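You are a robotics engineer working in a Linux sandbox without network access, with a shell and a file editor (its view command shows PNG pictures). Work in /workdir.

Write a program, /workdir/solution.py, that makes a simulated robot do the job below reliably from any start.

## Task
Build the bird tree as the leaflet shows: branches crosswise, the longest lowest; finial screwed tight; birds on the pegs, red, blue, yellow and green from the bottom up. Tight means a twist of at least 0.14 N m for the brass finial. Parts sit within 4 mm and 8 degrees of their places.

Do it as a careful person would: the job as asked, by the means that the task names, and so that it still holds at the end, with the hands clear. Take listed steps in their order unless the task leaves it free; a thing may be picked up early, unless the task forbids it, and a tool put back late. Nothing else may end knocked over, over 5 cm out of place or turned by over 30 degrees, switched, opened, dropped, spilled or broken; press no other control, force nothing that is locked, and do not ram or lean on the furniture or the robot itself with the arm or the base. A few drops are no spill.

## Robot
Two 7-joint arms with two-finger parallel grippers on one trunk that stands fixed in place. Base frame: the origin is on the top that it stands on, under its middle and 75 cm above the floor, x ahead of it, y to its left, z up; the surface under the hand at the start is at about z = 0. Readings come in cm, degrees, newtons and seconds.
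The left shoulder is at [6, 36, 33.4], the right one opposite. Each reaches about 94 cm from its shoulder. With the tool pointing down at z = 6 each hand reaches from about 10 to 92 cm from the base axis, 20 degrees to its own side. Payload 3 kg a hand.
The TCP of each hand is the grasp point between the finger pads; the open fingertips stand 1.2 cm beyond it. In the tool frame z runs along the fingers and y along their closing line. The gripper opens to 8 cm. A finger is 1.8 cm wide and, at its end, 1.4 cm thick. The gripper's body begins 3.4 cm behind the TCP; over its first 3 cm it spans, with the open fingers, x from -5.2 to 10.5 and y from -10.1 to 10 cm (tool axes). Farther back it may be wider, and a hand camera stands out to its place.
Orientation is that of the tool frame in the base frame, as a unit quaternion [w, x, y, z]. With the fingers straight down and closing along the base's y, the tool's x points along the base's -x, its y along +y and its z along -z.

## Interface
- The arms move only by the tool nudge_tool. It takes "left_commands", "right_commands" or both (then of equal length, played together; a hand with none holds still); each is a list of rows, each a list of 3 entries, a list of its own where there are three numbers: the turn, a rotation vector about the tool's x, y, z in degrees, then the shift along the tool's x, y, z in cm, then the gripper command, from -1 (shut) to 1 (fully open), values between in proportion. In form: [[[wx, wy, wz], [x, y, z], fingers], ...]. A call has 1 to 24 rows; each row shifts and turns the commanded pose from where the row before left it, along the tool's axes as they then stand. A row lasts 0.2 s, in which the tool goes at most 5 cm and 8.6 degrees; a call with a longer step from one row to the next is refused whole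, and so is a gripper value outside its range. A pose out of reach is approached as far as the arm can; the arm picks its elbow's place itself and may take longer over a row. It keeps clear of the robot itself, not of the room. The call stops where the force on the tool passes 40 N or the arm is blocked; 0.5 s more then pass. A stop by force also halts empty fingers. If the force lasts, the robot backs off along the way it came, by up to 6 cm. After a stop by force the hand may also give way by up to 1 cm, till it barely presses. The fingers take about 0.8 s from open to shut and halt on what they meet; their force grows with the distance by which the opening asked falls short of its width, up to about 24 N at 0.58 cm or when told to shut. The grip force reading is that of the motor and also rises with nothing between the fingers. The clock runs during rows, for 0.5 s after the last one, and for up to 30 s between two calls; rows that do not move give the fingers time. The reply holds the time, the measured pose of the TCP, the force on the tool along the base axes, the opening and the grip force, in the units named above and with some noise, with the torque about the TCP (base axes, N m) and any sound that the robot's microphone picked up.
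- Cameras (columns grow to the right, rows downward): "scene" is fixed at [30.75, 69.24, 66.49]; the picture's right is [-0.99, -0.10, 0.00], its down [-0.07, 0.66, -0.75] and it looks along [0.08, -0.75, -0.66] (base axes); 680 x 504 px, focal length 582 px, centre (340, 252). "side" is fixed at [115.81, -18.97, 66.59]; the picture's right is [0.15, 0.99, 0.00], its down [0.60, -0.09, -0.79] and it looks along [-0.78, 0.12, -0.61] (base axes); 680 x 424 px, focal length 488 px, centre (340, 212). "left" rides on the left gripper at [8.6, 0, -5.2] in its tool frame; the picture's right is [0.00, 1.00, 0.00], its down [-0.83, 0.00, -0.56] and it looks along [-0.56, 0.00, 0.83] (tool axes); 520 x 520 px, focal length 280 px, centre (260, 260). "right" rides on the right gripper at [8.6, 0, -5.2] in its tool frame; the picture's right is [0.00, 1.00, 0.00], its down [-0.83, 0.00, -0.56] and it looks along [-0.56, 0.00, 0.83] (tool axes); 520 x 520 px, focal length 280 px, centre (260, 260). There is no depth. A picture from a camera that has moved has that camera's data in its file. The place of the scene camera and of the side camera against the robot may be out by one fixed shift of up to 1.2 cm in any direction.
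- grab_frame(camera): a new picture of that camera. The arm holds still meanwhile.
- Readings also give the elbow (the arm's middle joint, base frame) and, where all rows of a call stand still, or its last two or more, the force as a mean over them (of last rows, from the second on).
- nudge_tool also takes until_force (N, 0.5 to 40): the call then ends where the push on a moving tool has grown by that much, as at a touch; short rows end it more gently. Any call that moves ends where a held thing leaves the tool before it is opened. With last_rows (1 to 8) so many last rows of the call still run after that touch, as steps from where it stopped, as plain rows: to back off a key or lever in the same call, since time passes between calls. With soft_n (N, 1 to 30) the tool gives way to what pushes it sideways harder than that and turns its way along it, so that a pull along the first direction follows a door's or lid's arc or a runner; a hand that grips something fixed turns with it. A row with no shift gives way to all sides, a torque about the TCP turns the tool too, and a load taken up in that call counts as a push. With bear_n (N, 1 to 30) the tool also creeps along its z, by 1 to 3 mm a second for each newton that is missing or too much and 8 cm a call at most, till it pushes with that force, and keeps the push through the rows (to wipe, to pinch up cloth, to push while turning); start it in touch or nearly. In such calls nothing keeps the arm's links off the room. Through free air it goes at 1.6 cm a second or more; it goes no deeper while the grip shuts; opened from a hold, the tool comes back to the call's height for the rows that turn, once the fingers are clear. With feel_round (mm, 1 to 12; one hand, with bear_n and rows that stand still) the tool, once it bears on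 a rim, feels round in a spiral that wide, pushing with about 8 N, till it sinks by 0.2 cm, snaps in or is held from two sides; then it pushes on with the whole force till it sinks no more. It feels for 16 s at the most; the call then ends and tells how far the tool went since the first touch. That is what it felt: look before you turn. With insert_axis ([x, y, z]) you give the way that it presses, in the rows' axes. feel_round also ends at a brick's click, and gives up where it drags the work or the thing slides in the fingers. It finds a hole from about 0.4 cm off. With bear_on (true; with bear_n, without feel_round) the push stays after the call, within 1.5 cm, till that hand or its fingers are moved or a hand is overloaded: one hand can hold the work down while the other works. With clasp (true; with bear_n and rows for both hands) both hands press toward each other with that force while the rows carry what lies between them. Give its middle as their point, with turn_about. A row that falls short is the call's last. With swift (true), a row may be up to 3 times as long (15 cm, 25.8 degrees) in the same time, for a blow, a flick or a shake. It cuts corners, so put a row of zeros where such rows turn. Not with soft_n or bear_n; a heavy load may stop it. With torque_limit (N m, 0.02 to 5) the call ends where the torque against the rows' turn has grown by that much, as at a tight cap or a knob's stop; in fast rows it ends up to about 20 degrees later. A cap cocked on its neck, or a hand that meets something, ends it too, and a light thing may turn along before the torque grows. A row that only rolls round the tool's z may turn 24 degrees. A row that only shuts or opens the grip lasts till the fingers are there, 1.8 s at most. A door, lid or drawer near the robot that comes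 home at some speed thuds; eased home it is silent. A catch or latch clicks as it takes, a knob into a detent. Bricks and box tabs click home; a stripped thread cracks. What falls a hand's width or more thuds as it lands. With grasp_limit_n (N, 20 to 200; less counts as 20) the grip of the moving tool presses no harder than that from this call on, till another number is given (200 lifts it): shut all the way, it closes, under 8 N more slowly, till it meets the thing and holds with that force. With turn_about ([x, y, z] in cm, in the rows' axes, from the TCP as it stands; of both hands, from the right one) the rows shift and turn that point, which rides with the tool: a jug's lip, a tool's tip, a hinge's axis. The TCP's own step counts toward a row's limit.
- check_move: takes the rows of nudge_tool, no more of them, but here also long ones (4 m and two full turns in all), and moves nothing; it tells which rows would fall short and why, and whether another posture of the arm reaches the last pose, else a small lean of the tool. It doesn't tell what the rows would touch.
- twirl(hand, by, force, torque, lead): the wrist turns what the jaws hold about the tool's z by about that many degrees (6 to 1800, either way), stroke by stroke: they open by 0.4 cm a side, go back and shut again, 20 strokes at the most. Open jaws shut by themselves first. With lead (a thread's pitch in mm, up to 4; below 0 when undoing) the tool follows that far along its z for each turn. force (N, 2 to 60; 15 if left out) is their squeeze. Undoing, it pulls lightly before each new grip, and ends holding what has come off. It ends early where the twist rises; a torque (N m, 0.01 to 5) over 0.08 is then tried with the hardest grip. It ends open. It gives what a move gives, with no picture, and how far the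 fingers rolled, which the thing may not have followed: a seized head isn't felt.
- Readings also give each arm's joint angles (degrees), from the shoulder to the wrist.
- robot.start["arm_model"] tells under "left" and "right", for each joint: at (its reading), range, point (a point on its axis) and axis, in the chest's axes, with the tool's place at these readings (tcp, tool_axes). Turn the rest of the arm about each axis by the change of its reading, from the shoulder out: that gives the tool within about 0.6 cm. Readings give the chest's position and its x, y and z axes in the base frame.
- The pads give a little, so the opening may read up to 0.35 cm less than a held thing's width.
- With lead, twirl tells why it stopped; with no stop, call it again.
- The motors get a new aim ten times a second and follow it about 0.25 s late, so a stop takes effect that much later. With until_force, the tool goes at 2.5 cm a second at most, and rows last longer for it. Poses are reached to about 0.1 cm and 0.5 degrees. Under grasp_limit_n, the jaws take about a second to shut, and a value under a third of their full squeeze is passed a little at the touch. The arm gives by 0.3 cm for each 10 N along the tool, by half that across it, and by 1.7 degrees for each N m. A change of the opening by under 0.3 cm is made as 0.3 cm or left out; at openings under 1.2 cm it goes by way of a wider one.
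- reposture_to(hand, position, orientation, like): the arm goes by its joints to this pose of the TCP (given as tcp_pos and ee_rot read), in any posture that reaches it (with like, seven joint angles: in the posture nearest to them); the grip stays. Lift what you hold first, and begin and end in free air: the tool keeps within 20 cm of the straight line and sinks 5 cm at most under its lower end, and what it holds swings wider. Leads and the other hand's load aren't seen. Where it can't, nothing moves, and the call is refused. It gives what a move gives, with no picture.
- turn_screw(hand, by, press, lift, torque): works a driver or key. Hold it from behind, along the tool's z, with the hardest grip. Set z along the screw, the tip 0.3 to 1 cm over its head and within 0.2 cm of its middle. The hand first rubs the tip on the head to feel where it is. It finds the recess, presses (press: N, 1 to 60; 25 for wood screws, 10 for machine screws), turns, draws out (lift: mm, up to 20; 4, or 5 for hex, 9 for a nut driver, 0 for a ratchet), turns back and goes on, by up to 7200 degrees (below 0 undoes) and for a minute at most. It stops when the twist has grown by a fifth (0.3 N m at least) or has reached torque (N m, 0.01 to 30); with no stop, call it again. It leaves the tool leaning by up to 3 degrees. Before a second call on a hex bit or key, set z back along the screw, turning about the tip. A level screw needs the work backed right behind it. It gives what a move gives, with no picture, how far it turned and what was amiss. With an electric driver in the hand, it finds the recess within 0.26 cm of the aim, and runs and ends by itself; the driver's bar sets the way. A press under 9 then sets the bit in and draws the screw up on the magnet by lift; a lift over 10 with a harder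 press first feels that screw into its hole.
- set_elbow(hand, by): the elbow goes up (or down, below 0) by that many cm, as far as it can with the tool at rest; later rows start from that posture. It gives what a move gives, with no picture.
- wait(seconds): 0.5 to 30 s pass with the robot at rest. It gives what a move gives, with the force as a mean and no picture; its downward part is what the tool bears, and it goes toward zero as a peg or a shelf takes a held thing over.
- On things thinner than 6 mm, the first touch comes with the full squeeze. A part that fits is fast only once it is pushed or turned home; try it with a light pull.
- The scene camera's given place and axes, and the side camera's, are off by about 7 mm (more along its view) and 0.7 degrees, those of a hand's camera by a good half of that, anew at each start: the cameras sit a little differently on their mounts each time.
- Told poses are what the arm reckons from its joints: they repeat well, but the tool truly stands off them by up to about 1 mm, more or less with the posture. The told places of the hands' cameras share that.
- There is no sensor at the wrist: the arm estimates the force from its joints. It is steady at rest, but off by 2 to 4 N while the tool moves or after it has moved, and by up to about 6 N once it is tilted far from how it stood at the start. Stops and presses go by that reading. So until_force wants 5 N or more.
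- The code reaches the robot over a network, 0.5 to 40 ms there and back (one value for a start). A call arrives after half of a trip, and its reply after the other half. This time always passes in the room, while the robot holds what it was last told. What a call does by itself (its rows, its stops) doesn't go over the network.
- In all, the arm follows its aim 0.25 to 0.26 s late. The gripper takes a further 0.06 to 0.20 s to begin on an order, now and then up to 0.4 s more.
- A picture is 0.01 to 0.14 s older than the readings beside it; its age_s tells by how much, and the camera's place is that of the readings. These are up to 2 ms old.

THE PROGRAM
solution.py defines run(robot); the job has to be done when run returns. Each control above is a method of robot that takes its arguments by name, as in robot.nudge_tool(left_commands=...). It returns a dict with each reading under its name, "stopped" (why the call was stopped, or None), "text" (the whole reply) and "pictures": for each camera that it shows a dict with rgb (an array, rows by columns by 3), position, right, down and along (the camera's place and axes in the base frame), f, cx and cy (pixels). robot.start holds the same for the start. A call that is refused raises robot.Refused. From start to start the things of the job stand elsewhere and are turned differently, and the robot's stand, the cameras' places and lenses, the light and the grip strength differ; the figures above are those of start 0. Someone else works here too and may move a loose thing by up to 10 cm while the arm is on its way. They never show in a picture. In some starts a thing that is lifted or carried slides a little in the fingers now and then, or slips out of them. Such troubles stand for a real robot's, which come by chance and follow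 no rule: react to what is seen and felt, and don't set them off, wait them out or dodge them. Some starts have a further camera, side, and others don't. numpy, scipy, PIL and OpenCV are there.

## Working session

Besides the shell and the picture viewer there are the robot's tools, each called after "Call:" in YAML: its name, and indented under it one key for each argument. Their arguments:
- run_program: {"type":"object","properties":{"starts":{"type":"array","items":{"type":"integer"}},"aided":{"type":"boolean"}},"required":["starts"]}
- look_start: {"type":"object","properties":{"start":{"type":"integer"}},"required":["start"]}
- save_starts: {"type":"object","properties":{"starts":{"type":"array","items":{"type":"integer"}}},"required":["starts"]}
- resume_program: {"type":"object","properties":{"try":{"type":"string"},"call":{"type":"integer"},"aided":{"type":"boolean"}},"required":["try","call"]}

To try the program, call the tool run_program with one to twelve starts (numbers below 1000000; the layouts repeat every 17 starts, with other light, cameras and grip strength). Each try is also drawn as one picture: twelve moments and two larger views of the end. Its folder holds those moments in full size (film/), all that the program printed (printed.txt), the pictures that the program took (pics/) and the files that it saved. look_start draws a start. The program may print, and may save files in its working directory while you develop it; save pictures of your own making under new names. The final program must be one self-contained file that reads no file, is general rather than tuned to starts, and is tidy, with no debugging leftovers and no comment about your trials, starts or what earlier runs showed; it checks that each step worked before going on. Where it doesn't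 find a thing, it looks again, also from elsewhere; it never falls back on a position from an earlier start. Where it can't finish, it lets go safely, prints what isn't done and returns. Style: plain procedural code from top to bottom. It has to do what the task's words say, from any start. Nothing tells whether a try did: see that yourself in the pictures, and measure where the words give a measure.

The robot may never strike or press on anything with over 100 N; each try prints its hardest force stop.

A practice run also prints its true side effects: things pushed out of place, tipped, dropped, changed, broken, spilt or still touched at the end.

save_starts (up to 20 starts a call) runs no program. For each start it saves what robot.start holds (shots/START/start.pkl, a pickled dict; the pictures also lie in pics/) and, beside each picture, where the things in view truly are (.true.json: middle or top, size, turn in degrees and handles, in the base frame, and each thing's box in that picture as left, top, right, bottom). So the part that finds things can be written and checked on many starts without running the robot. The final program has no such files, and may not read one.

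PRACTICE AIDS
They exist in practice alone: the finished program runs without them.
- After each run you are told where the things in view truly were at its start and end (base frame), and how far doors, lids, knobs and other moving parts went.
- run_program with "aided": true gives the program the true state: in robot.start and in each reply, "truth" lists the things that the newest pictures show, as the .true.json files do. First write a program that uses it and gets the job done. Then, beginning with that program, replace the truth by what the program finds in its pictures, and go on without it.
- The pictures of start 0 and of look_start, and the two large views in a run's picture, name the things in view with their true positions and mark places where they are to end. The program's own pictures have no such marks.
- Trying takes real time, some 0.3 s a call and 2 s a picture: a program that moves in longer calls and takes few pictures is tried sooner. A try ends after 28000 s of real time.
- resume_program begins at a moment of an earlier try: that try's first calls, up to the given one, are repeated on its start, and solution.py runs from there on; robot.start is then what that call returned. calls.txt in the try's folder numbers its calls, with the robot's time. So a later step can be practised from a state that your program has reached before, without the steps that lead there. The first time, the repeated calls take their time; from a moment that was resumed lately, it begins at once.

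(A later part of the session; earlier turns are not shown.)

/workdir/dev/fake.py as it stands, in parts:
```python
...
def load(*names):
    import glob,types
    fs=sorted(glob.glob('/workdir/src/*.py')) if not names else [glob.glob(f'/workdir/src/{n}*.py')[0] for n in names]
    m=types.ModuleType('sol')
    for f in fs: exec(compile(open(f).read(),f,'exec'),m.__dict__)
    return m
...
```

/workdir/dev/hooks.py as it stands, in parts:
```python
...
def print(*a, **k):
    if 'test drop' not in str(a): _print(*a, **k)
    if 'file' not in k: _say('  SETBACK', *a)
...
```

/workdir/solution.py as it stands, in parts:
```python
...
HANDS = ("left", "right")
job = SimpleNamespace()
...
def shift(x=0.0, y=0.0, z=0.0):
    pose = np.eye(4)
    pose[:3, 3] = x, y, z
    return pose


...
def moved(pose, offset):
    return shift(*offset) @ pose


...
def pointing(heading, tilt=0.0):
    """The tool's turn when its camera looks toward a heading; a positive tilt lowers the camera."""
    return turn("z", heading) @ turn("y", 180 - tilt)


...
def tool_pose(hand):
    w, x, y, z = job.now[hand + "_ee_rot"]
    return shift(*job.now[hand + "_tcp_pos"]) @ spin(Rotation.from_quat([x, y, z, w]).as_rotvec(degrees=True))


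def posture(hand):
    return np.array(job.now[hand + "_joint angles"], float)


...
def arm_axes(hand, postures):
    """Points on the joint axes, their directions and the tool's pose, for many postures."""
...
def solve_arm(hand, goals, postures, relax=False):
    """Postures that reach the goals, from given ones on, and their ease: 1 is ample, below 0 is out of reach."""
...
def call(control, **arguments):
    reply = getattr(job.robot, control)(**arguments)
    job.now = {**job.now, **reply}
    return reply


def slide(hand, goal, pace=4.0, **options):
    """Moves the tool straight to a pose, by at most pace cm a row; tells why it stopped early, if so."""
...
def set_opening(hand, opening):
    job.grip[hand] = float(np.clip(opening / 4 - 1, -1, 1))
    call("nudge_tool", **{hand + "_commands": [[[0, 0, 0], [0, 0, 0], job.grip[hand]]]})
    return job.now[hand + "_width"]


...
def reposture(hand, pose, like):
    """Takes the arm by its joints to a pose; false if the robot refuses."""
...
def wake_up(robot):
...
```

```bash
cd /workdir && cat src/f_survey.py src/g_find.py
```

```text
# ---------------------------------------------------------------- looking around

def view_poses(target, distance, headings, tilts):
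    """Tool poses that show a point in the clear part of the hand's picture."""
    spot = CAMERA_MOUNT[:3, 3] + distance * turn("y", -20)[:3, 2]
    return np.array([shift(*target) @ pointing(*way) @ shift(*-spot) for way in product(headings, tilts)])


def open_poses(hand, poses):
    """The postures for some poses and their costs, infinite where the hand has no room."""
    postures, cost = best_postures(hand, poses)
    cost[least_gap(poses, carried_cloud(hand), obstacles(hand)) < 2] = np.inf
    return postures, cost


def look_from(hand, poses, extra_cost=0):
    """A picture from the easiest of some poses, or None if none can be reached."""
    park(HANDS[hand == "left"])
    postures, cost = open_poses(hand, poses)
    cost += extra_cost
    for k in np.argsort(cost)[:4]:
        if np.isfinite(cost[k]):
            try:
                travel(hand, poses[k], postures[k])
                return look(hand)
            except Setback:
                continue
    return None


def views_of_base(hand):
    """Pictures of the base with the hand turned in as many different ways as come easily."""
    poses = view_poses(job.site[:3, 3] + (0, 0, BASE_TOP), 22, range(0, 360, 30), (-55, -20, 18))
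    park(HANDS[hand == "left"])
    postures, cost = open_poses(hand, poses)
    chosen = [cost.argmin()]
    for _ in range(7):
        apart = np.min([norm(rotation_between(poses[k], poses), axis=1) for k in chosen], 0)
        chosen.append((apart - 20 * cost).argmax())
    views = []
    while chosen:
        k = min(chosen, key=lambda k: np.abs(postures[k] - posture(hand)).max())
        chosen.remove(k)
        views.append(look_from(hand, poses[k:k + 1]))
    return [view for view in views if view is not None]


def handiest(point):
    """The hands in the order of how easily they get above a point."""
    return sorted(HANDS, key=lambda hand: abs(norm(point[:2] - (6, 36 if hand == "left" else -36)) - 50))


def views_of_table(spots, distance):
    """Pictures looking down on some points of the table."""
    views = []
    for spot in sorted(spots, key=lambda spot: handiest(spot)[0]):
        poses = view_poses(spot, distance, range(0, 360, 30), (-20, -32, -8))
        for hand in handiest(spot):
            view = look_from(hand, poses, np.tile((0, 0.5, 0.5), 12))
            if view is not None:
                views.append(view)
                break
    return views


def table_spots(xs, ys):
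    return list(apply(job.site, floor_grid(np.array(xs), np.array(ys), 0).reshape(-1, 3)))


def find_base():
    """Finds the board, then the base on it, and calibrates the hands' cameras there; gives far and close pictures."""
    overview = [as_view(camera, picture) for camera, picture in job.robot.start["pictures"].items()]
    for attempt in range(3):
        job.site, match = locate_board(overview)
        found, leaning = bool(match > 0.5), job.site @ shift(-14.5) @ turn("y", -30)
        job.unseen = [block((-25, -50, -5), (25, 50, 5), job.site), block((-10, -37, 0), (0, 23, 31), leaning)] * found
        for hand in HANDS:
            park(hand)
        overview = [look(camera) for camera in job.robot.start["pictures"] if camera in HANDS or attempt or not found]
        if found or attempt:
            close = {}
            for hand in HANDS:
                job.lens[hand], close[hand] = np.eye(4), views_of_base(hand)
                if calibrate(hand, close[hand]) < 0.5:
                    break
                balance_colours(hand, close[hand])
            else:
                return [view for view in overview if view.camera in HANDS], close["left"] + close["right"]
            overview += sum(close.values(), [])
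    raise Setback("the base was not found")


def get_bearings():
    """Finds the base and the leaflet; gives pictures of the whole table."""
    overview, close = find_base()
    table = views_of_table(table_spots((-9, 11), (-36, -18, 0, 18, 36)), 28)
    for hand in HANDS:
        calibrate(hand, [view for view in close + table + overview if view.camera == hand])
    locate_leaflet(table + overview)
    job.ground += furniture(job.site)
    job.base = SimpleNamespace(kind=None, shape=base_shape(), pose=job.site, seat=job.site)
    return table + close
# ---------------------------------------------------------------- finding the parts

GRID_STEP = 0.4


def ground_height(points):
    """The height of the table, the board or the base under some points."""
    x, y, _ = np.moveaxis(np.abs(apply(inv(job.site), points)), -1, 0)
    on_board = (x < BOARD_HALF[0]) & (y < BOARD_HALF[1])
    return np.where(np.maximum(x, y) < BASE_HALF, BASE_TOP, BOARD_TOP * on_board)


def locate_leaflet(views):
    """Finds the leaning leaflet by the lines that frame its pictures, and notes it as an obstacle."""
    across, up = np.linspace(-20, 20, 40), np.linspace(1.5, 28.5, 24)
    lines = [(0, y, z) for y in across for z in (0.8, 9.7, 18.5, 27.2)]
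    lines += [(0, y, z) for y in (-20.2, -10.1, 0, 10.1, 20.2) for z in up if z < 27 and (z > 9.7 or y < -10 or y > 20)]
    lines = apply(turn("y", -30), np.array(lines))
    ink = []
    for view in views:
        grey = view.rgb.mean(2)
        paper = cv2.morphologyEx(grey, cv2.MORPH_CLOSE, np.ones((7, 7), np.uint8))
        ink.append(np.clip((paper - grey) / 15, 0, 1) * (paper > np.percentile(grey, 65)) * view.free)
    best = np.array([-17.5, -7.0, 0.0])
    for blur, reach, steps in ((2.5, (5, 13, 7), (21, 41, 11)), (1.0, (0.6, 0.8, 1.2), (9, 9, 9))):
        trials = np.array(list(product(*(np.linspace(b - r, b + r, n) for b, r, n in zip(best, reach, steps)))))
        frames = np.array([job.site @ shift(x, y) @ turn("z", heading) for x, y, heading in trials])
        points = apply(frames, lines)
        match = sum(pick_pixels(cv2.GaussianBlur(marks.astype(np.float32), (0, 0), blur), project(view, points)).mean(1)
                    for view, marks in zip(views, ink))
        best, frame = trials[match.argmax()], frames[match.argmax()]
    job.leaflet = [block((-3, -21.4, -1), (0.3, 21.4, 30.5), frame @ turn("y", -30))]


def top_view(views, kind, lift):
    """A grid over the table, and how much of a kind's colour the views see there on parts lifted off the ground.

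    Known parts are left out, but not wholly if a lifted part may lie across them.
    """
    grid = apply(job.site, floor_grid(np.arange(-40, 22, GRID_STEP), np.arange(-60, 59, GRID_STEP), 0))
    grid[..., 2] = ground_height(grid) + {"branch": 0.7, "stem": 1.2}.get(kind, 1.4) + lift
    seen, coloured = np.zeros((2, *grid.shape[:2]))
    for view in views:
        hidden = np.zeros(view.free.shape, np.uint8)
        for part in job.parts:
            if part.pose is not None and part.hand is None:
                for piece in part.shape.pieces[:3]:
                    paint_hull(hidden, project(view, apply(part.pose, piece)))
        trust = view.free * np.where(hidden, 0.04 * (lift > 0), 1)
        pixels = project(view, grid)
        weight = pick_pixels(trust, pixels) * (25 / norm(grid - eye_of(view)[:3, 3], axis=2)) ** 3
        seen += weight
        coloured += weight * pick_pixels(kind_mask(view, kind), pixels)
    return grid, (coloured / (seen + 0.15)).astype(np.float32)


def likely_places(grid, colour, outline, count):
    """The vacant places and headings where a patch of colour best matches a part's outline, a bar with round ends."""
    half, radius = outline
    ticks = GRID_STEP * np.arange(-int((half + radius + 2) / GRID_STEP), int((half + radius + 2) / GRID_STEP) + 1)
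    headings = np.arange(0, 180, 4) if half else [0]
    matches = []
    for heading in headings:
        along, across, _ = np.moveaxis(np.abs(apply(turn("z", -heading), floor_grid(ticks, ticks, 0))), -1, 0)
        beyond = np.hypot(np.maximum(along - half, 0), across) - radius
        inside, around = beyond < 0, (beyond > 0.5) & (beyond < 1.6)
        zones = [inside, inside & (along >= half - 1), around, around & (along >= half) & (across < radius)]
        weights = sum(sign * zone / zone.sum() for sign, zone in zip((0.5, 0.5, -0.5, -0.5), zones))
        matches.append(cv2.filter2D(colour, -1, weights.astype(np.float32)))
    match, best = np.max(matches, 0), np.argmax(matches, 0)
    places = []
    while len(places) < count and match.max() > 0.17:
        peak = np.unravel_index(match.argmax(), match.shape)
        if not is_taken(grid[peak]):
            places.append((grid[peak], headings[best[peak]] + heading_of(job.site[:, 0])))
        match[norm((grid - grid[peak])[..., :2], axis=2) < 2.2 + half / 4] = 0
    return places


def attitudes(kind, heading, slopes):
    """The ways in which a part of a kind may stand, and those in which it may lie or lean; a long one may slope."""
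    lines = [turn("z", heading) @ turn("y", -slope) for slope in slopes]
    if kind == "stem":
        return [line @ turn("y", 90) for line in lines], [line @ turn("y", -90) for line in lines]
    if kind == "branch":
        return lines, [line @ turn("x", roll) for line in lines for roll in (-25, 25, -55, 55, -90, 90, -149, 149, 180)]
    rolls = range(0, 360, 30) if kind in BIRD_COLOURS else [0]
    leans = {"spacer": (25, 60, 90), "finial": (30, 90, 120)}.get(kind, (30, 97))
    lying = [turn("z", toward) @ turn("y", lean) @ turn("z", roll)
             for lean, toward, roll in product(leans, range(0, 360, 24), rolls)]
    return [turn("z", roll) for roll in rolls], lying


def colour_cover(pieces, poses, views, kind):
    """For each pose, the share of some pieces' outer points that the views see in a kind's colour."""
    points = np.vstack([piece.mean(0) + 0.8 * (piece[::len(piece) // 12 + 1] - piece.mean(0)) for piece in pieces])
    seen, coloured = np.zeros((2, len(poses)))
    for view in views:
        pixels = project(view, apply(poses, points))
        free = pick_pixels(view.free, pixels)
        seen += free.sum(1)
        coloured += (free & pick_pixels(kind_mask(view, kind), pixels)).sum(1)
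    return coloured / (seen + 1)


def silhouette_match(shape, pose, views, kind):
    """How well the shape's silhouette and the patch of its colour there overlap, from 0 to 1."""
    shared, either = 0.0, 1.0
    for view in views:
        pieces = [project(view, apply(pose, piece)) for piece in shape.pieces]
        band = int(0.6 * view.focal / norm(centre_of(shape, pose) - eye_of(view)[:3, 3])) + 1
        left, top = np.maximum(np.vstack(pieces).min(0).astype(int) - band, 0)
        right, bottom = np.maximum(np.vstack(pieces).max(0).astype(int) + band, 0)
        free, coloured = (image[top:bottom, left:right] for image in (view.free, kind_mask(view, kind)))
        if free.size:
            inside = np.zeros(free.shape, np.uint8)
            for piece in pieces:
                paint_hull(inside, piece - (left, top))
            near = cv2.dilate(inside, np.ones((2 * band + 1, 2 * band + 1), np.uint8)) > 0
            shared += (free & coloured & (inside > 0)).sum()
            either += (free & near & (coloured | (inside > 0))).sum()
    return shared / either


def settled(part, pose, views):
    """A loose part's pose, fitted from a guess on, and its match. A round part gets its y axis level."""
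    shape, covers = part.shape, covers_for(part, pose)
    upright = lean_of(pose) < 0.1 and not shape.outline[0]
    if shape.outline[0]:
        spread = (0.25, 0.25, 0.3, 2.5, 2.5, 2)
    else:
        spread = (0.2, 0.2, 0.1, 0, 0, 9) if upright else (0.2, 0.2, 0.2, 9, 9, 9)
    pose, quality = fit_pose(shape, pose, views, spread, part.kind, covers)
    if part.kind == "spacer" and lean_of(pose) > 90:
        pose = pose @ shift(z=SPACER_HEIGHT) @ turn("x", 180)
    if part.kind in ROUND_KINDS:
        pose = shift(*pose[:3, 3]) @ turn("z", 0 if upright else heading_of(pose[:, 2])) @ turn("y", lean_of(pose))
    quality = np.sqrt(quality * silhouette_match(shape, pose, views, part.kind))
    if part.kind == "stem":
        quality *= 0.85 + 0.25 * colour_cover(shape.pieces[1:], pose[None], views, "finial")[0]
    elif not upright and lean_of(pose) > (100 if part.kind == "branch" else 0):
        quality *= 0.95
    height = clearance(shape, pose)
    if abs(height) > 0.3 and not shape.outline[0]:
        quality *= 0.93
    return moved(pose, (0, 0, -height if abs(height) < 0.3 else 0)), quality


def best_views(place, views):
    """The nearest views that show a place clearly."""
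    around = place + 1.5 * np.array(list(product((-1, 1), (-1, 1), [0])))
    views = [view for view in views if pick_pixels(view.free, project(view, around)).mean() > 0.7]
    views.sort(key=lambda view: norm(eye_of(view)[:3, 3] - place))
    reach = [norm(eye_of(view)[:3, 3] - place) for view in views]
    return [view for k, view in enumerate(views[:3]) if k < 2 or reach[k] < 1.5 * reach[0]]


def clearance(shape, poses):
    """How high a shape floats above the ground in some poses."""
    corners = apply(poses, shape.corners[::len(shape.corners) // 150 + 1])
    return (corners[..., 2] - ground_height(corners)).min(-1)


def grounded(shape, centres, turns, lifts):
    """The poses of a shape that is turned in some ways, some lifts off the ground, its middle over some points."""
    poses = np.array([shift(*centre) @ np.array(turns) @ shift(*-shape.middle) for centre in centres])
    poses[..., 2, 3] -= clearance(shape, poses)
    return np.concatenate([shift(z=lift) @ poses for lift in lifts])


def long_axis(part, pose):
    """The heading and the slope of a long part."""
    axis = pose[:3, 2 if part.kind == "stem" else 0]
    return heading_of(axis), np.degrees(np.arcsin(axis[2]))


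def fit_at(part, place, heading, views, lifted=False):
    """The best fit of a part at a place and its match, tried from the attitudes that suit its colour, then its edges.

    A lifted part may lie on other things.
    """
    shape, views = part.shape, best_views(place, views)
    if len(views) < 2:
        return None, 0.0
    steps = np.array(list(product((0, -0.35, 0.35), (0, -0.35, 0.35), [0])))
    lifts = (0, 0.5, 1, 1.7) if lifted else (0.7, 0) if part.kind == "stem" else [0]
    fits, tries = [], 2 + lifted
    for group in attitudes(part.kind, heading, np.arange(-18, 19, 4.5) if lifted else [0]):
        poses = grounded(shape, place + steps, group, lifts)
        cover = np.array([colour_cover(shape.pieces[:3], some, views, part.kind) for some in poses])
        poses = poses[cover.argmax(0), np.arange(len(group))][np.argsort(-cover.max(0))[:20]]
        poses = sorted(poses, key=lambda pose: -silhouette_match(shape, pose, views, part.kind))
        fits += [settled(part, pose, views) for pose in poses[:tries]]
    pose = max(fits, key=lambda fit: fit[1])[0]
    heading, slope = long_axis(part, pose)
    standing, lying = attitudes(part.kind, heading, [slope])
    lifts = [max(clearance(shape, pose), 0) if lifted or part.kind == "stem" else 0]
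    if part.kind in BIRD_COLOURS:
        poses = [*grounded(shape, [centre_of(shape, pose)], standing, lifts)[0],
                 *(pose @ turn("z", roll) for roll in range(15, 360, 15))]
    else:
        poses = grounded(shape, [centre_of(shape, pose)], standing + lying, lifts)[0]
    covers = covers_for(part, pose)
    poses = sorted(poses, key=lambda pose: -edge_match(shape, pose, views, part.kind, covers))
    return max(fits + [settled(part, pose, views) for pose in poses[:tries]], key=lambda fit: fit[1])


def find_parts(views, least, lifts=(0,)):
    """Gives a pose to each lost part that the views show; the best matches take their places first."""
    while True:
        lost, fits = [part for part in job.parts if part.pose is None], []
        groups = {}
        for part in lost:
            groups.setdefault((part.kind, id(part.shape)), []).append(part)
        for alike, lift in product(groups.values(), lifts):
            part, count = alike[0], len(alike) + 2 + 3 * (len(lost) < 4 and not lift)
            for place, heading in likely_places(*top_view(views, part.kind, lift), part.shape.outline, count):
                fits.append((*fit_at(part, place, heading, views, lift > 0), alike))
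        for pose, quality, alike in sorted(fits, key=lambda fit: -fit[1]):
            free = [part for part in alike if part.pose is None]
            if free and quality > least and not is_taken(centre_of(free[0].shape, pose)):
                free[0].pose = pose
        if all(part.pose is None for part in lost):
            return


def is_taken(place):
    known = [part for part in job.parts if part.pose is not None and part.hand is None]
    return any(gaps(place[None], part_boxes(part, part.pose))[0] < 0.1 for part in known)
```

```bash
cd /workdir && ls runs | tail -20; grep -h -B3 -A1 leant runs/023_start76/log.txt | cut -c1-220 | head -50; ls runs/023_start76/film | head -20; cat dev/hooks.py
```

```text
020_start67
020_start68
020_start81
021_start62
022_start59
023_start69
023_start70
023_start71
023_start72
023_start73
023_start74
023_start75
023_start76
023_start77
023_start78
023_start79
023_start80
024_start76
025_start76
026_start34
[113 183s]   feel (-0.0 -0.0 22.2 h0 t-52 r-0) short 0.00 off [-0.04 -0.06 -0.02] F [-0.9, 1.2, 0.1] w2.78
[114 183s]   in hand q0.74 w2.78 d[ 0.01 -0.   -0.01] r[-0.04 -0.08  0.06] 
[116 191s]   feel (0.0 0.0 13.2 h0 t-52 r-0) short 0.00 off [-0.17 -0.06 -0.03] F [1.3, 1.4, 0.6] w2.78
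[120 195s]    ! reposture_to stopped (left hand): the arm was blocked; the commanded pose is now the measured one ['the left forearm leant on something, up to 50 N']
[125 203s]    ! reposture_to  ['the left forearm leant on something, up to 5 N']
[126 205s]   mate q0.83 d[-0.15 -0.06  0.  ] r[-0.2  -0.25 -1.1 ] 
--
[482 898s]   feel (-3.9 38.0 3.1 h-173 t-7 r0) short 0.00 off [0.07 0.04 0.  ] F [0.3, -2.3, 0.3] w2.53
[484 901s]   put_down done None 
[484 901s]   grasp right w2.8 g0.3 (-4.3 38.1 3.0 h-23 t-38 r0) [3s]
[488 910s]    ! nudge_tool  ['the right upper arm leant on something, up to 14 N']
[489 911s]   refit second blue bird q0.77/0.77 moved [-0.05 -0.02  0.  ] rot 1 
00_0s.png
01_45s.png
02_68s.png
03_133s.png
04_189s.png
05_270s.png
06_336s.png
07_469s.png
08_738s.png
09_962s.png
10_1067s.png
11_1222s.png

# ======== practice hooks
import pickle as _pk, time as _tm, os as _os, traceback as _tb
np.set_printoptions(precision=2, suppress=True, linewidth=200)
_D = SimpleNamespace(n=0, k=0, truth={}, t0=_tm.time(), log=open('log.txt', 'w'), quiet=0)
_LIMIT = 5400
def _say(*a): print(f"[{_D.n} {job.now['time']:.0f}s]", *a, file=_D.log, flush=True)
class _Proxy:
    def __init__(s, r, start): s._r, s.start, s.Refused = r, start, r.Refused
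    def __getattr__(s, name):
        def f(**kw):
            if _tm.time() - _D.t0 > _LIMIT: raise RuntimeError('practice time limit')
            try: r = getattr(s._r, name)(**kw); _D.n += 1
            except s.Refused as e:
                _say('   REFUSED', name, str(e)[:90], kw.get('hand'), np.round(kw.get('like', 0)), 'from', posture(kw['hand']).round() if 'hand' in kw else ''); raise
            if r.get('truth'): _D.truth = r['truth']
            heard = [l for l in r['text'].split('\n') if 'heard' in l or 'leant' in l or 'struck' in l or l.startswith(('stopped:', 'fingers rolled'))]
            if name == 'twirl': _say('   twirl', kw['by'], r['text'][:60], '|', r.get('stopped'), tool_pose(kw['hand'])[2, 3].round(2), r[kw['hand'] + '_tcp_pos'], r[kw['hand'] + '_width'])
            if r.get('stopped') or heard: _say('   !', name, (r.get('stopped') or '')[:110], heard or '')
            return r
        return f
def _true(part, pose):
    T = _D.truth.get('things', []) if isinstance(_D.truth, dict) else _D.truth
    if not T or pose is None: return ''
    off = {'stem': (0, 0, 10), 'branch': (0, 0, .925), 'finial': (0, 0, 1.5), None: (0, 0, 2.6)}.get(part.kind, (-.39, 0, 1.86) if part.kind in BIRD_COLOURS else (0, 0, 1.6))
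    c = apply(pose, np.array([off]))[0]; t = min(T, key=lambda t: norm(c - t['centre']))
    if norm(c - t['centre']) > 1.5: return ''
    return f"err{c - t['centre']} l{lean_of(pose):.1f}/{t['tilt']} h{heading_of(pose[:, 0]):.0f}/{t['yaw']}"
def _desc(T):
    T = inv(job.site) @ T
    return f"({T[0,3]:.1f} {T[1,3]:.1f} {T[2,3]:.1f} h{heading_of(np.cross(T[:3,1],[0,0,-1])):.0f} t{np.degrees(np.arctan2(-T[2,0],-T[2,2])):.0f} r{np.degrees(np.arcsin(T[2,1])):.0f})"
def _overlay(shape, seen, v, covers, size=260):
    c = apply(seen, shape.middle[None])[0]; half = min(norm(shape.corners - shape.middle, axis=1).max() * 1.3, 12)
    x = project(v, c[None], np.eye(4))[0]; w = min(half / max(c[2], 1) * v.focal, 260); k = size / 2 / w
    if w == 260: x = v.centre
    A = np.array([[k, 0, size / 2 - k * x[0]], [0, k, size / 2 - k * x[1]]])
    im = cv2.warpAffine(v.rgb, A, (size, size), flags=cv2.INTER_CUBIC); im = (255 * (np.clip(im, 0, 255) / 255) ** .75).astype(np.uint8)
    p, n, wt, o = visible_edges(shape, v, seen, covers)
    for q, oo in zip(project(v, p, inv(seen)) @ A[:, :2].T + A[:, 2], o):
        cv2.circle(im, tuple(int(a) for a in np.rint(q * 8)), 4, (0, 255, 255) if oo else (255, 0, 255), -1, cv2.LINE_AA, 3)
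    return im
def _state(): return {k: v for k, v in vars(job).items() if k not in ('robot', 'debug_fits', 'debug_plan', 'worked_out', 'now')}
def _pic(tag, part, poses, views):
    _os.makedirs('ov', exist_ok=True); _D.k += 1
    ims = [_overlay(part.shape, inv(eye_of(v)) @ P, v, covers_for(part, P)(v)) for P, v in zip(poses, views)]
    cv2.imwrite(f'ov/{_D.n:04d}_{tag}_{part.kind}.jpg', np.hstack(ims)[..., ::-1])
def _keep(tag, part, views, **more):
    "the inputs of a fit, to repeat it offline"
    _os.makedirs('fits', exist_ok=True)
    slim = [{k: (x.astype(np.uint8) if k == 'rgb' else x) for k, x in vars(v).items() if k != 'kinds'} for v in views]
    for s, v in zip(slim, views): s['rgb'] = cv2.imencode('.png', np.clip(np.rint(v.rgb), 0, 255).astype(np.uint8))[1]
    parts = [{k: x for k, x in vars(p).items() if k != 'shape'} for p in job.parts]
    _pk.dump(dict(views=slim, parts=parts, index=[p is part for p in job.parts].index(True), site=job.site, lens=job.lens, cast=job.cast, leaflet=job.leaflet,
                  base=job.base.pose, truth=_D.truth, now={k: v for k, v in job.now.items() if k != 'pictures'}, **more), open(f'fits/{_D.n:04d}_{tag}.pkl', 'wb'))
def _wrap(name):
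    def deco(g):
        f = globals()[name]; globals()[name] = lambda *a, **k: g(f, *a, **k)
    return deco
def _checkpoint(tag):
    _os.makedirs('ck', exist_ok=True)
    now = {k: v for k, v in job.now.items() if k != 'pictures'}
    grasps = {id(p.shape): vars(p.shape).pop('grasps', None) for p in job.parts[::-1] if hasattr(p.shape, 'grasps')}
    _pk.dump((_state(), now, {k: v for k, v in job.robot.start.items() if k != 'pictures'}), open(f'ck/{_D.n}.pkl', 'wb'))
    for p in job.parts:
        if grasps.get(id(p.shape)) is not None: p.shape.grasps = grasps[id(p.shape)]
    _say(tag)
@_wrap('install')
def _(f, part):
    _checkpoint(f'=== {part.name} ' + ('lost' if part.pose is None else f'{(inv(job.site) @ part.pose)[:3, 3]} lean {lean_of(part.pose):.0f}') + f' real {_tm.time() - _D.t0:.0f}')
    return f(part)
@_wrap('next_to_take')
def _(f, part):
    r = f(part)
    if r is not part or part.cramped: _say('  TIGHT', r.name, part.cramped)
    return r
@_wrap('choose_grasp')
def _(f, part, *a, **k):
    t = _tm.time(); h, g = f(part, *a, **k)
    if h is None: _say('  no grasp')
    else: _say(f'  grasp {h} w{g.width:.1f} g{g.cost:.1f} {_desc(part.pose @ g.taken)} [{_tm.time() - t:.0f}s]')
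    return h, g
_fits = []
@_wrap('settled')
def _(f, *a, **k):
    r = f(*a, **k); _fits.append(r[1]); return r
@_wrap('refit')
def _(f, part, views, *a):
    P = part.pose; _fits.clear(); _keep('refit', part, views); r = f(part, views, *a)
    _say(f'  refit {part.name} q{_fits[0]:.2f}/{max(_fits):.2f}', 'LOST' if part.pose is None else f'moved {(centre_of(part.shape, part.pose) - centre_of(part.shape, P))} rot {norm(rotation_between(P, part.pose)):.0f}', _true(part, part.pose))
    _pic('refit', part, [P if part.pose is None else part.pose] * len(views), views); return r
@_wrap('fit_in_hand')
def _(f, part, views):
    P = part.in_hand; _keep('hand', part, views); q = f(part, views)
    _say(f'  in hand q{q:.2f} w{job.now[part.hand + "_width"]} d{(centre_of(part.shape, part.in_hand) - centre_of(part.shape, P))} r{rotation_between(inv(part.in_hand), inv(P))}', _true(part, views[-1].tool @ part.in_hand))
    _pic('hand', part, [v.tool @ part.in_hand for v in views], views); return q
@_wrap('fit_mate')
def _(f, part, views):
    m = mate_of(part); P = m.pose; _keep('mate', part, views); q = f(part, views); tip = np.array([[0, 0, 20. * (m.kind == 'stem') + 4 * (m.kind is None)]])
    _say(f'  mate q{q:.2f} d{(apply(m.pose, tip) - apply(P, tip))[0]} r{rotation_between(P, m.pose)}', _true(m, m.pose))
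    _pic('mate', m, [m.pose] * len(views), views); return q
@_wrap('is_seated')
def _(f, part, views, *a):
    _keep('seat', part, views); g = globals(); fp = g['fit_pose']; got = []
    g['fit_pose'] = lambda *a, **k: (got.append(fp(*a, **k)), got[-1])[1]
    r = f(part, views, *a); g['fit_pose'] = fp; P, q = got[-1]; seat = mate_of(part).pose @ inv(mate_of(part).seat) @ part.seat
    _say(f'  seated {r} q{q:.2f} d{centre_of(part.shape, P) - centre_of(part.shape, seat)} r{rotation_between(seat, P)}', _true(part, P))
    _pic('seat', part, [P] * len(views), views); return r
@_wrap('feel_to')
def _(f, hand, goal, *a):
    r = f(hand, goal, *a); _say(f'  feel {_desc(goal)} short {r:.2f} off {(tool_pose(hand) - goal)[:3, 3]} F {job.now[hand + "_ft_force"]} w{job.now[hand + "_width"]}'); return r
@_wrap('mount')
def _(f, part):
    _checkpoint('  mount'); return f(part)
@_wrap('choose_seat')
def _(f, part, *a, **k):
    s, d = f(part, *a, **k); _say('  seat', None if s is None else f'{_desc(s @ inv(part.in_hand))} drop {d:.1f}'); return s, d
_print = print
def print(*a, **k):
    if 'test drop' not in str(a): _print(*a, **k)
    if 'file' not in k: _say('  SETBACK', *a)
@_wrap('branch_sag')
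def _(f, part, seat, view):
    _keep('sag', part, [view], seat=seat); r = f(part, seat, view); _say(f'  sag {r:.2f}'); return r
@_wrap('fit_at')
def _(f, *a, **k):
    r = f(*a, **k); job.debug_fits = getattr(job, 'debug_fits', []) + [r]; return r
@_wrap('find_parts')
def _(f, views, least, *a, **k):
    lost = [p for p in job.parts if p.pose is None]; job.debug_fits = []; t = _tm.time(); f(views, least, *a, **k)
    if 0 < len(lost) < 8:
        _say('  find', [(p.name, 'no' if p.pose is None else f'{(inv(job.site) @ p.pose)[:3, 3]} {_true(p, p.pose)}') for p in lost], sorted([round(float(x[1]), 2) for x in job.debug_fits])[::-1][:4], f'[{_tm.time() - t:.0f}s]')
        for p in lost:
            if p.pose is not None: vs = best_views(centre_of(p.shape, p.pose), views); _pic('find', p, [p.pose] * len(vs), vs)
@_wrap('look_over')
def _(f):
    _checkpoint('=== look over'); return f()
for _n in ('put_down', 'search', 'screw_tight'):
    @_wrap(_n)
    def _(f, part, *a, _n=_n):
        _say(' ', _n); r = f(part, *a); _say(' ', _n, 'done', r, '' if part.hand is None else tool_pose(part.hand)[:3, 3]); return r
_run = run
def run(robot):
    try:
        if 'arm_model' in robot.start and robot.start['time'] == 0 or not _RESUME: _run(_Proxy(robot, robot.start))
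        else:
            state, now, start = _pk.load(open('/workdir/runs/%s/ck/%d.pkl' % _RESUME, 'rb'))
            vars(job).update(state); job.now = now; job.robot = _Proxy(robot, start); _D.n = _RESUME[1]; job.worked_out = {}; job.failed = []; job.tried = None; job.base.seat = job.site
            for p in job.parts:
                p.cramped = False
                if p.built and not hasattr(p, 'seat'): p.seat = p.pose
            g = globals(); g['wake_up'] = lambda r: None; g['prepare'] = lambda: None
            g['experiment']() if 'experiment' in g else _run(None)
    except Exception: _say(_tb.format_exc()); raise
    finally: _say('END real', round(_tm.time() - _D.t0), 'cpu', round(_tm.process_time()), 'MB', __import__('resource').getrusage(0).ru_maxrss // 1024, [p.name for p in job.parts if not p.built])
def _one_thread():
    import ctypes
    cv2.setNumThreads(1)
        for f in ('scipy_openblas_set_num_threads64_', 'scipy_openblas_set_num_threads', 'openblas_set_num_threads'):
            if hasattr(ctypes.CDLL(lib), f): getattr(ctypes.CDLL(lib), f)(1)
try: _one_thread()
except Exception: pass
```

View /workdir/shots/8/pics/000_scene.png

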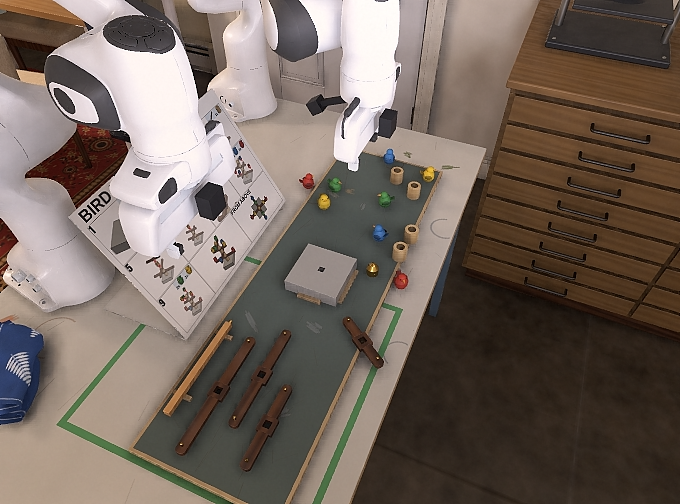

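```bash
cd /workdir && for r in 024_start76 025_start76 026_start34; do echo == $r; ls runs/$r runs/$r/pics 2>/dev/null | head -20; cat runs/$r/printed.txt | cut -c1-200 | head -20; done; sed -n 115,127p runs/023_start76/calls.txt | cut -c1-330; ls dev/*.py
```

```text
== 024_start76
runs/024_start76:
calls.txt
film
film.png
pics
printed.txt
solution.py

runs/024_start76/pics:
144_scene.json
144_scene.png
Traceback (most recent call last):
  File "solution.py", line 3, in run
    print(r['left_joint angles'],r['left_tcp_pos'],r['right_joint angles'])
          ~^^^^^^^^^^^^^^^^^^^^^
KeyError: 'left_joint angles'
== 025_start76
runs/025_start76:
calls.txt
film
film.png
pics
printed.txt
solution.py

runs/025_start76/pics:
146_scene.json
146_scene.png
147_side.json
147_side.png
[65.9, 37.6, 1.7, 93.2, -56.2, 64.2, -55.9] [43.26, -21.83, 17.11] [-9.7, -42.7, -0.7, 141.1, -0.4, 81.7, -10.1]
== 026_start34
runs/026_start34:
calls.txt
film
film.png
pics
printed.txt
solution.py

runs/026_start34/pics:
003_right.json
003_right.png
025_scene.json
025_scene.png
left [ 67.  20.   1. 100. -63.  60. -56.] True [ 65.7  20.    2.5 100.  -63.4  60.4 -56.1] []
left [ 67.  31.   0. 100. -55.  64. -56.] True [ 65.9  31.    1.3 100.1 -55.9  64.2 -55.7] []
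left [ 67.  38.   0.  93. -55.  64. -56.] True [ 66.   38.    1.3  92.9 -55.6  64.5 -55.9] []
left [ 67.  44.   0.  87. -55.  64. -56.] True [ 66.1  44.    1.1  86.9 -55.7  64.4 -55.9] []
left [ 67.  48.   0.  83. -55.  64. -56.] True [ 66.3  48.    1.   83.  -55.7  64.4 -55.9] []
left [ 70.   44.   -6.5  86.  -76.   85.  -48. ] True [ 69.9  44.1  -6.3  85.9 -75.9  85.2 -47.8] []
left [ 70.   50.   -6.5  83.  -76.   85.  -46. ] True [ 69.9  50.2  -6.3  82.7 -76.   85.3 -45.8] []
left [ 70.   53.   -6.5  83.  -76.   85.  -46. ] stopped [ 69.8  51.6  -6.2  82.8 -75.9  85.3 -45.9] ['the left wrist leant on something, up to 47 N']
left [ 67.  20.   1. 100. -63.  60. -56.] True [ 66.   20.1   2.2  99.9 -63.4  60.3 -55.9] []
left [-10.32955609 -42.86719578  -0.23737822 141.30247434  -0.15600781
  81.56287867 -10.46492224] True [ -9.8 -42.8  -0.6 141.3  -0.3  81.6 -10.3] []
right [ 64.  30.   0.  67. -25.  86. -35.] False [ -9.9 -42.8  -0.6 141.3  -0.4  81.5 -10.2] []
right [ 64.  50.   0.  62. -25.  86. -35.] False [ -9.9 -42.8  -0.6 141.3  -0.4  81.5 -10.2] []
right [ 64.  55.   0.  62. -25.  86. -35.] True [ 63.1  55.2   1.5  61.7 -25.9  86.5 -34.7] []
right [ 64.  58.   0.  62. -25.  86. -35.] True [ 63.2  58.3   1.4  61.4 -26.1  86.8 -34.6] []
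right [ 64.  61.   0.  62. -25.  86. -35.] True [ 63.2  61.    1.4  61.9 -26.3  86.3 -34.3] []
115 189.0 s nudge_tool
116 190.9 s nudge_tool
117 192.1 s nudge_tool
118 193.7 s nudge_tool
119 195.0 s reposture_to
120 196.1 s reposture_to
121 198.2 s reposture_to
122 200.4 s reposture_to
123 200.4 s grab_frame
124 202.8 s reposture_to
125 204.9 s reposture_to
126 204.9 s grab_frame
127 208.0 s nudge_tool
dev/cal0.py
dev/d1.py
dev/d10.py
dev/d11.py
dev/d12.py
dev/d13.py
dev/d14.py
dev/d15.py
dev/d16.py
dev/d17.py
dev/d18.py
dev/d19.py
dev/d2.py
dev/d20.py
dev/d21.py
dev/d22.py
dev/d3.py
dev/d4.py
dev/d5.py
dev/d6.py
dev/d7.py
dev/d8.py
dev/d9.py
dev/e1.py
dev/e2.py
dev/e3.py
dev/e4.py
dev/e5.py
dev/e6.py
dev/ed.py
dev/fake.py
dev/hooks.py
dev/kin.py
dev/m1.py
dev/m2.py
dev/m3.py
dev/m4.py
dev/mc.py
dev/mont.py
dev/orth2.py
dev/ortho.py
dev/ov.py
dev/p1.py
dev/reg.py
dev/shapefit.py
dev/sm.py
dev/solution_020.py
dev/solution_023.py
dev/t.py
dev/t1.py
dev/t2.py
dev/t3.py
dev/t4.py
dev/tp.py
dev/tq.py
dev/tr.py
dev/x1.py
dev/x_drop.py
dev/x_feel.py
dev/x_lean.py
dev/xlib.py
```

View /workdir/runs/025_start76/pics/146_scene.png

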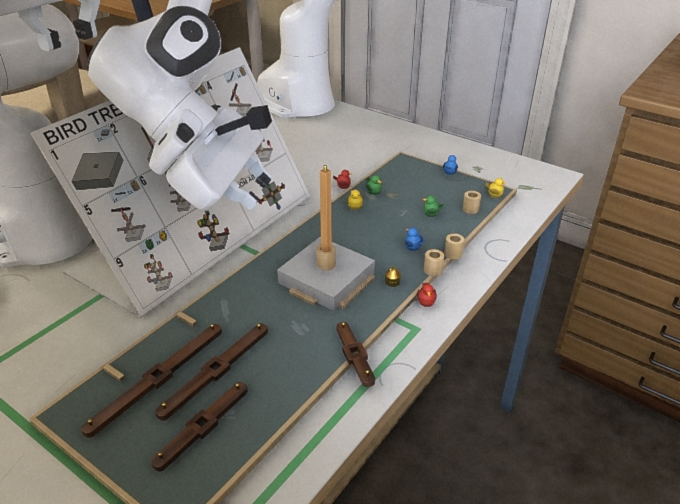

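View /workdir/runs/025_start76/pics/147_side.png

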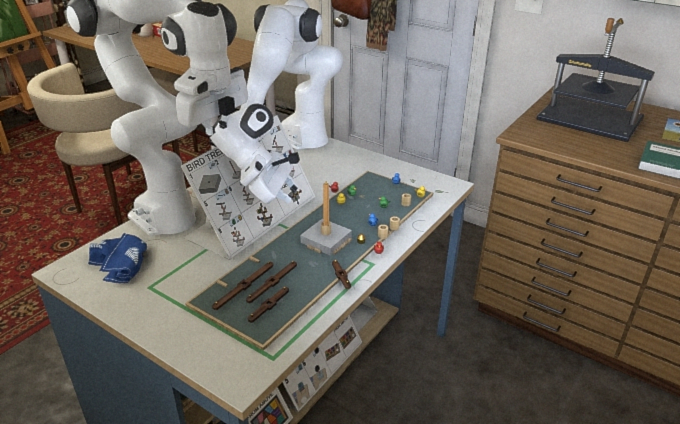

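```bash
cd /workdir && python -c "
import json
for s in (8,0):
    d=json.load(open(f'shots/{s}/pics/000_scene.true.json'))
    T=d if isinstance(d,list) else d['things']
    for t in T:
        if not any(k in t['name'] for k in ('bird','spacer','branch')) or 'leaflet' in t['name']: print(s,t)
"
```

```text
8 {'name': 'square tree stem', 'centre': [41.7, -44.0, 2.5], 'size': [1.2, 1.2, 20.0], 'yaw': -102.0, 'tilt': 90, 'foot_top_z': [1.9, 3.1], 'box': [163, 320, 232, 416]}
0 {'name': 'square tree stem', 'centre': [53.5, -29.9, 2.5], 'size': [1.2, 1.2, 20.0], 'yaw': -32.0, 'tilt': 90, 'foot_top_z': [1.9, 3.1], 'box': [239, 136, 299, 182]}
```

```bash
cd /workdir && cat > dev/x_lean.py <<'E'

import pickle
np.set_printoptions(precision=1, suppress=True, linewidth=200)
def run(robot):
    start = pickle.load(open('/workdir/shots/8/start.pkl', 'rb'))
    class R:
        Refused = robot.Refused
        def __getattr__(s, n): return getattr(robot, n)
    r = R(); r.start = start; wake_up(r); call('wait', seconds=0.5)
    job.aim = {h: tool_pose(h) for h in HANDS}
    def leant(): return [l for l in job.now['text'].split('\n') if 'leant' in l]
    def go(hand, q):
        q = np.array(q, float)
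        try: ok = reposture(hand, arm_axes(hand, q[None])[2][0], q)
        except Setback as e: ok = 'stopped'
        print(hand, q, ok, posture(hand), leant())
        return ok is True
    set_opening('left', 0)
    for y in (-5, -20):
        for x in (26, 22, 18):
            P = shift(x, y, 48) @ pointing(-60)
            q = solve_arm('left', P[None], [posture('left')], relax=True)[0][0]
            if not reposture('left', P, q): print('refused', x, y); continue
            try: s = slide('left', moved(P, (0, 0, -21)), 1.0, until_force=6)
            except Setback as e: s = str(e)
            print(x, y, s, tool_pose('left')[:3, 3], job.now['left_ft_force'], posture('left'), leant())
            slide('left', P)
    go('left', [67, 20, 1, 100, -63, 60, -56])
    for j2 in (28, 31, 33, 35, 37, 39):
        if not go('left', [67, j2, 0, 131 - j2, -55, 64, -56]) or leant(): break
    robot.grab_frame(camera='scene'); robot.grab_frame(camera='side'); robot.grab_frame(camera='right')
E
cat src/[a-c]*.py dev/x_lean.py > solution.py; sed -n 1,6p runs/023_start76/calls.txt; sed -n 1,12p runs/023_start76/log.txt | cut -c1-200
```

```text
1 3.0 s reposture_to
2 4.5 s reposture_to
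3 4.6 s grab_frame
4 4.6 s grab_frame
5 7.5 s reposture_to
6 7.6 s grab_frame
[59 74s] === stem [-10.83 -37.03   2.37] lean 90 real 229
[59 74s]   grasp right w1.2 g1.5 (-10.6 -26.9 3.2 h90 t10 r-14) [3s]
[64 112s]   refit stem q0.79/0.79 moved [-0.03 -0.02  0.02] rot 1 
[64 112s]   grasp right w1.2 g1.1 (-10.8 -27.0 2.9 h90 t0 r-8) [2s]
[67 118s]   feel (-10.8 -27.0 2.9 h90 t0 r-8) short 0.00 off [-0.02  0.01 -0.01] F [-0.3, -1.3, 2.3] w2.94
[70 120s]   in hand q0.60 w1.15 d[ 0.08 -0.04 -0.27] r[-0.    0.28 -0.1 ] 
[70 120s]   mount
[70 120s]   seat (-0.0 0.2 11.7 h-90 t-90 r-0) drop 0.0
[75 127s]   in hand q0.69 w1.15 d[-0.02  0.03  0.03] r[0.   0.48 0.  ] 
[75 127s]   mate q0.97 d[ 0.02  0.03 -0.02] r[ 0.    0.   -0.17] 
[75 127s]   seat (0.0 0.3 11.7 h-90 t-89 r-0) drop 0.0
[79 131s]    ! nudge_tool stopped in row 6 (right hand): the force on the tool changed by as much as was asked; the commanded pose now l 
```

Call:
resume_program:
  try: "023_start76"
  call: 3

```text
start 76: the program ran to its end; ended at 84 s after 30 calls; force stops 0; side effects: none; picture: runs/027_start76/film.png
truly, at the start (base frame, cm): square tree stem middle [41.7, -44.0, 2.5], turned -102.0 degrees; wooden spacer middle [65.2, -5.1, 2.8], turned -163.0 degrees; perching bird middle [67.4, -11.1, 1.9], turned 37.0 degrees; perching bird middle [36.5, 9.1, 1.9], turned 129.0 degrees; perching bird middle [52.3, 24.7, 3.1], turned -172.0 degrees; wooden spacer middle [65.8, 0.8, 2.8], turned -80.0 degrees; long branch middle [52.3, -41.5, 2.2], turned 90.0 degrees; perching bird middle [59.7, -1.7, 3.1], turned -102.0 degrees; longest branch middle [47.0, -47.0, 2.2], turned 90.0 degrees; wooden spacer middle [61.9, 15.0, 2.8], turned -156.0 degrees; perching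 bird middle [43.7, 3.3, 3.1], turned 41.0 degrees; perching bird middle [63.0, 22.2, 3.1], turned 112.0 degrees; perching bird middle [43.6, 9.6, 3.1], turned 79.0 degrees; wooden spacer middle [56.4, 18.7, 2.8], turned 86.0 degrees; shortest branch middle [65.8, -28.1, 2.2], turned 145.0 degrees; perching bird middle [57.1, 9.5, 3.1], turned -69.0 degrees
truly, at the end (base frame, cm): square tree stem middle [41.7, -44.0, 2.5], turned -102.0 degrees; wooden spacer middle [65.2, -5.1, 2.8], turned -163.0 degrees; perching bird middle [67.4, -11.1, 1.9], turned 37.0 degrees; perching bird middle [36.5, 9.1, 1.9], turned 129.0 degrees; perching bird middle [52.3, 24.7, 3.1], turned -172.0 degrees; wooden spacer middle [65.8, 0.8, 2.8], turned -80.0 degrees; long branch middle [52.3, -41.5, 2.2], turned 90.0 degrees; perching bird middle [59.7, -1.7, 3.1], turned -102.0 degrees; longest branch middle [47.0, -47.0, 2.2], turned 90.0 degrees; wooden spacer middle [61.9, 15.0, 2.8], turned -156.0 degrees; perching bird middle [43.7, 3.3, 3.1], turned 41.0 degrees; perching bird middle [63.0, 22.2, 3.1], turned 112.0 degrees; perching bird middle [43.6, 9.6, 3.1], turned 79.0 degrees; wooden spacer middle [56.4, 18.7, 2.8], turned 86.0 degrees; shortest branch middle [65.8, -28.1, 2.2], turned 145.0 degrees; perching bird middle [57.1, 9.5, 3.1], turned -69.0 degrees
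26 -5 None [26. -5. 27.] [-0.1, -0.1, -0.1] [ 47.4 -11.4  16.4 140.9   4.2  50.2   0.9] []
22 -5 None [22. -5. 27.] [-0.7, 0.1, 2.3] [ 50.7 -14.5  17.8 143.8   5.8  50.2   4.4] []
18 -5 stopped in row 22 (left hand): the force on the tool changed by as much as was asked; the commanded pose now lies on the row's line, as far along as the tool got [18.  -5.  27.7] [0.4, 0.6, 2.4] [ 54.6 -17.6  18.9 145.4   7.2  51.5   8.3] []
26 -20 None [ 26. -20.  27.] [0.0, 1.7, -0.3] [ 60.9  11.7   9.9 113.1  -2.5  55.4  12. ] []
22 -20 None [ 22. -20.  27.] [-1.4, -1.1, -0.5] [ 59.9   9.8  14.7 115.9  -3.2  54.6  16.2] []
18 -20 the left arm fell short [ 18.  -20.   37.1] [-0.7, 0.8, 0.4] [ 59.4   3.   18.9 109.2  -1.2  68.   18.7] []
left [ 67.  20.   1. 100. -63.  60. -56.] True [ 65.3  20.    2.9 100.  -63.7  60.3 -56. ] []
left [ 67.  28.   0. 103. -55.  64. -56.] True [ 65.7  27.9   1.5 103.  -55.6  64.1 -56. ] []
left [ 67.  31.   0. 100. -55.  64. -56.] True [ 65.8  31.1   1.4  99.8 -55.4  64.6 -55.7] []
left [ 67.  33.   0.  98. -55.  64. -56.] True [ 65.8  33.    1.4  97.9 -55.5  64.5 -55.7] []
left [ 67.  35.   0.  96. -55.  64. -56.] True [ 65.9  35.1   1.4  95.8 -55.5  64.6 -55.6] []
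left [ 67.  37.   0.  94. -55.  64. -56.] True [ 65.9  37.1   1.3  93.7 -55.6  64.6 -55.7] []
left [ 67.  39.   0.  92. -55.  64. -56.] stopped [ 65.9  37.7   1.3  93.  -55.6  64.6 -55.8] ['the left forearm leant on something, up to 11 N']
```

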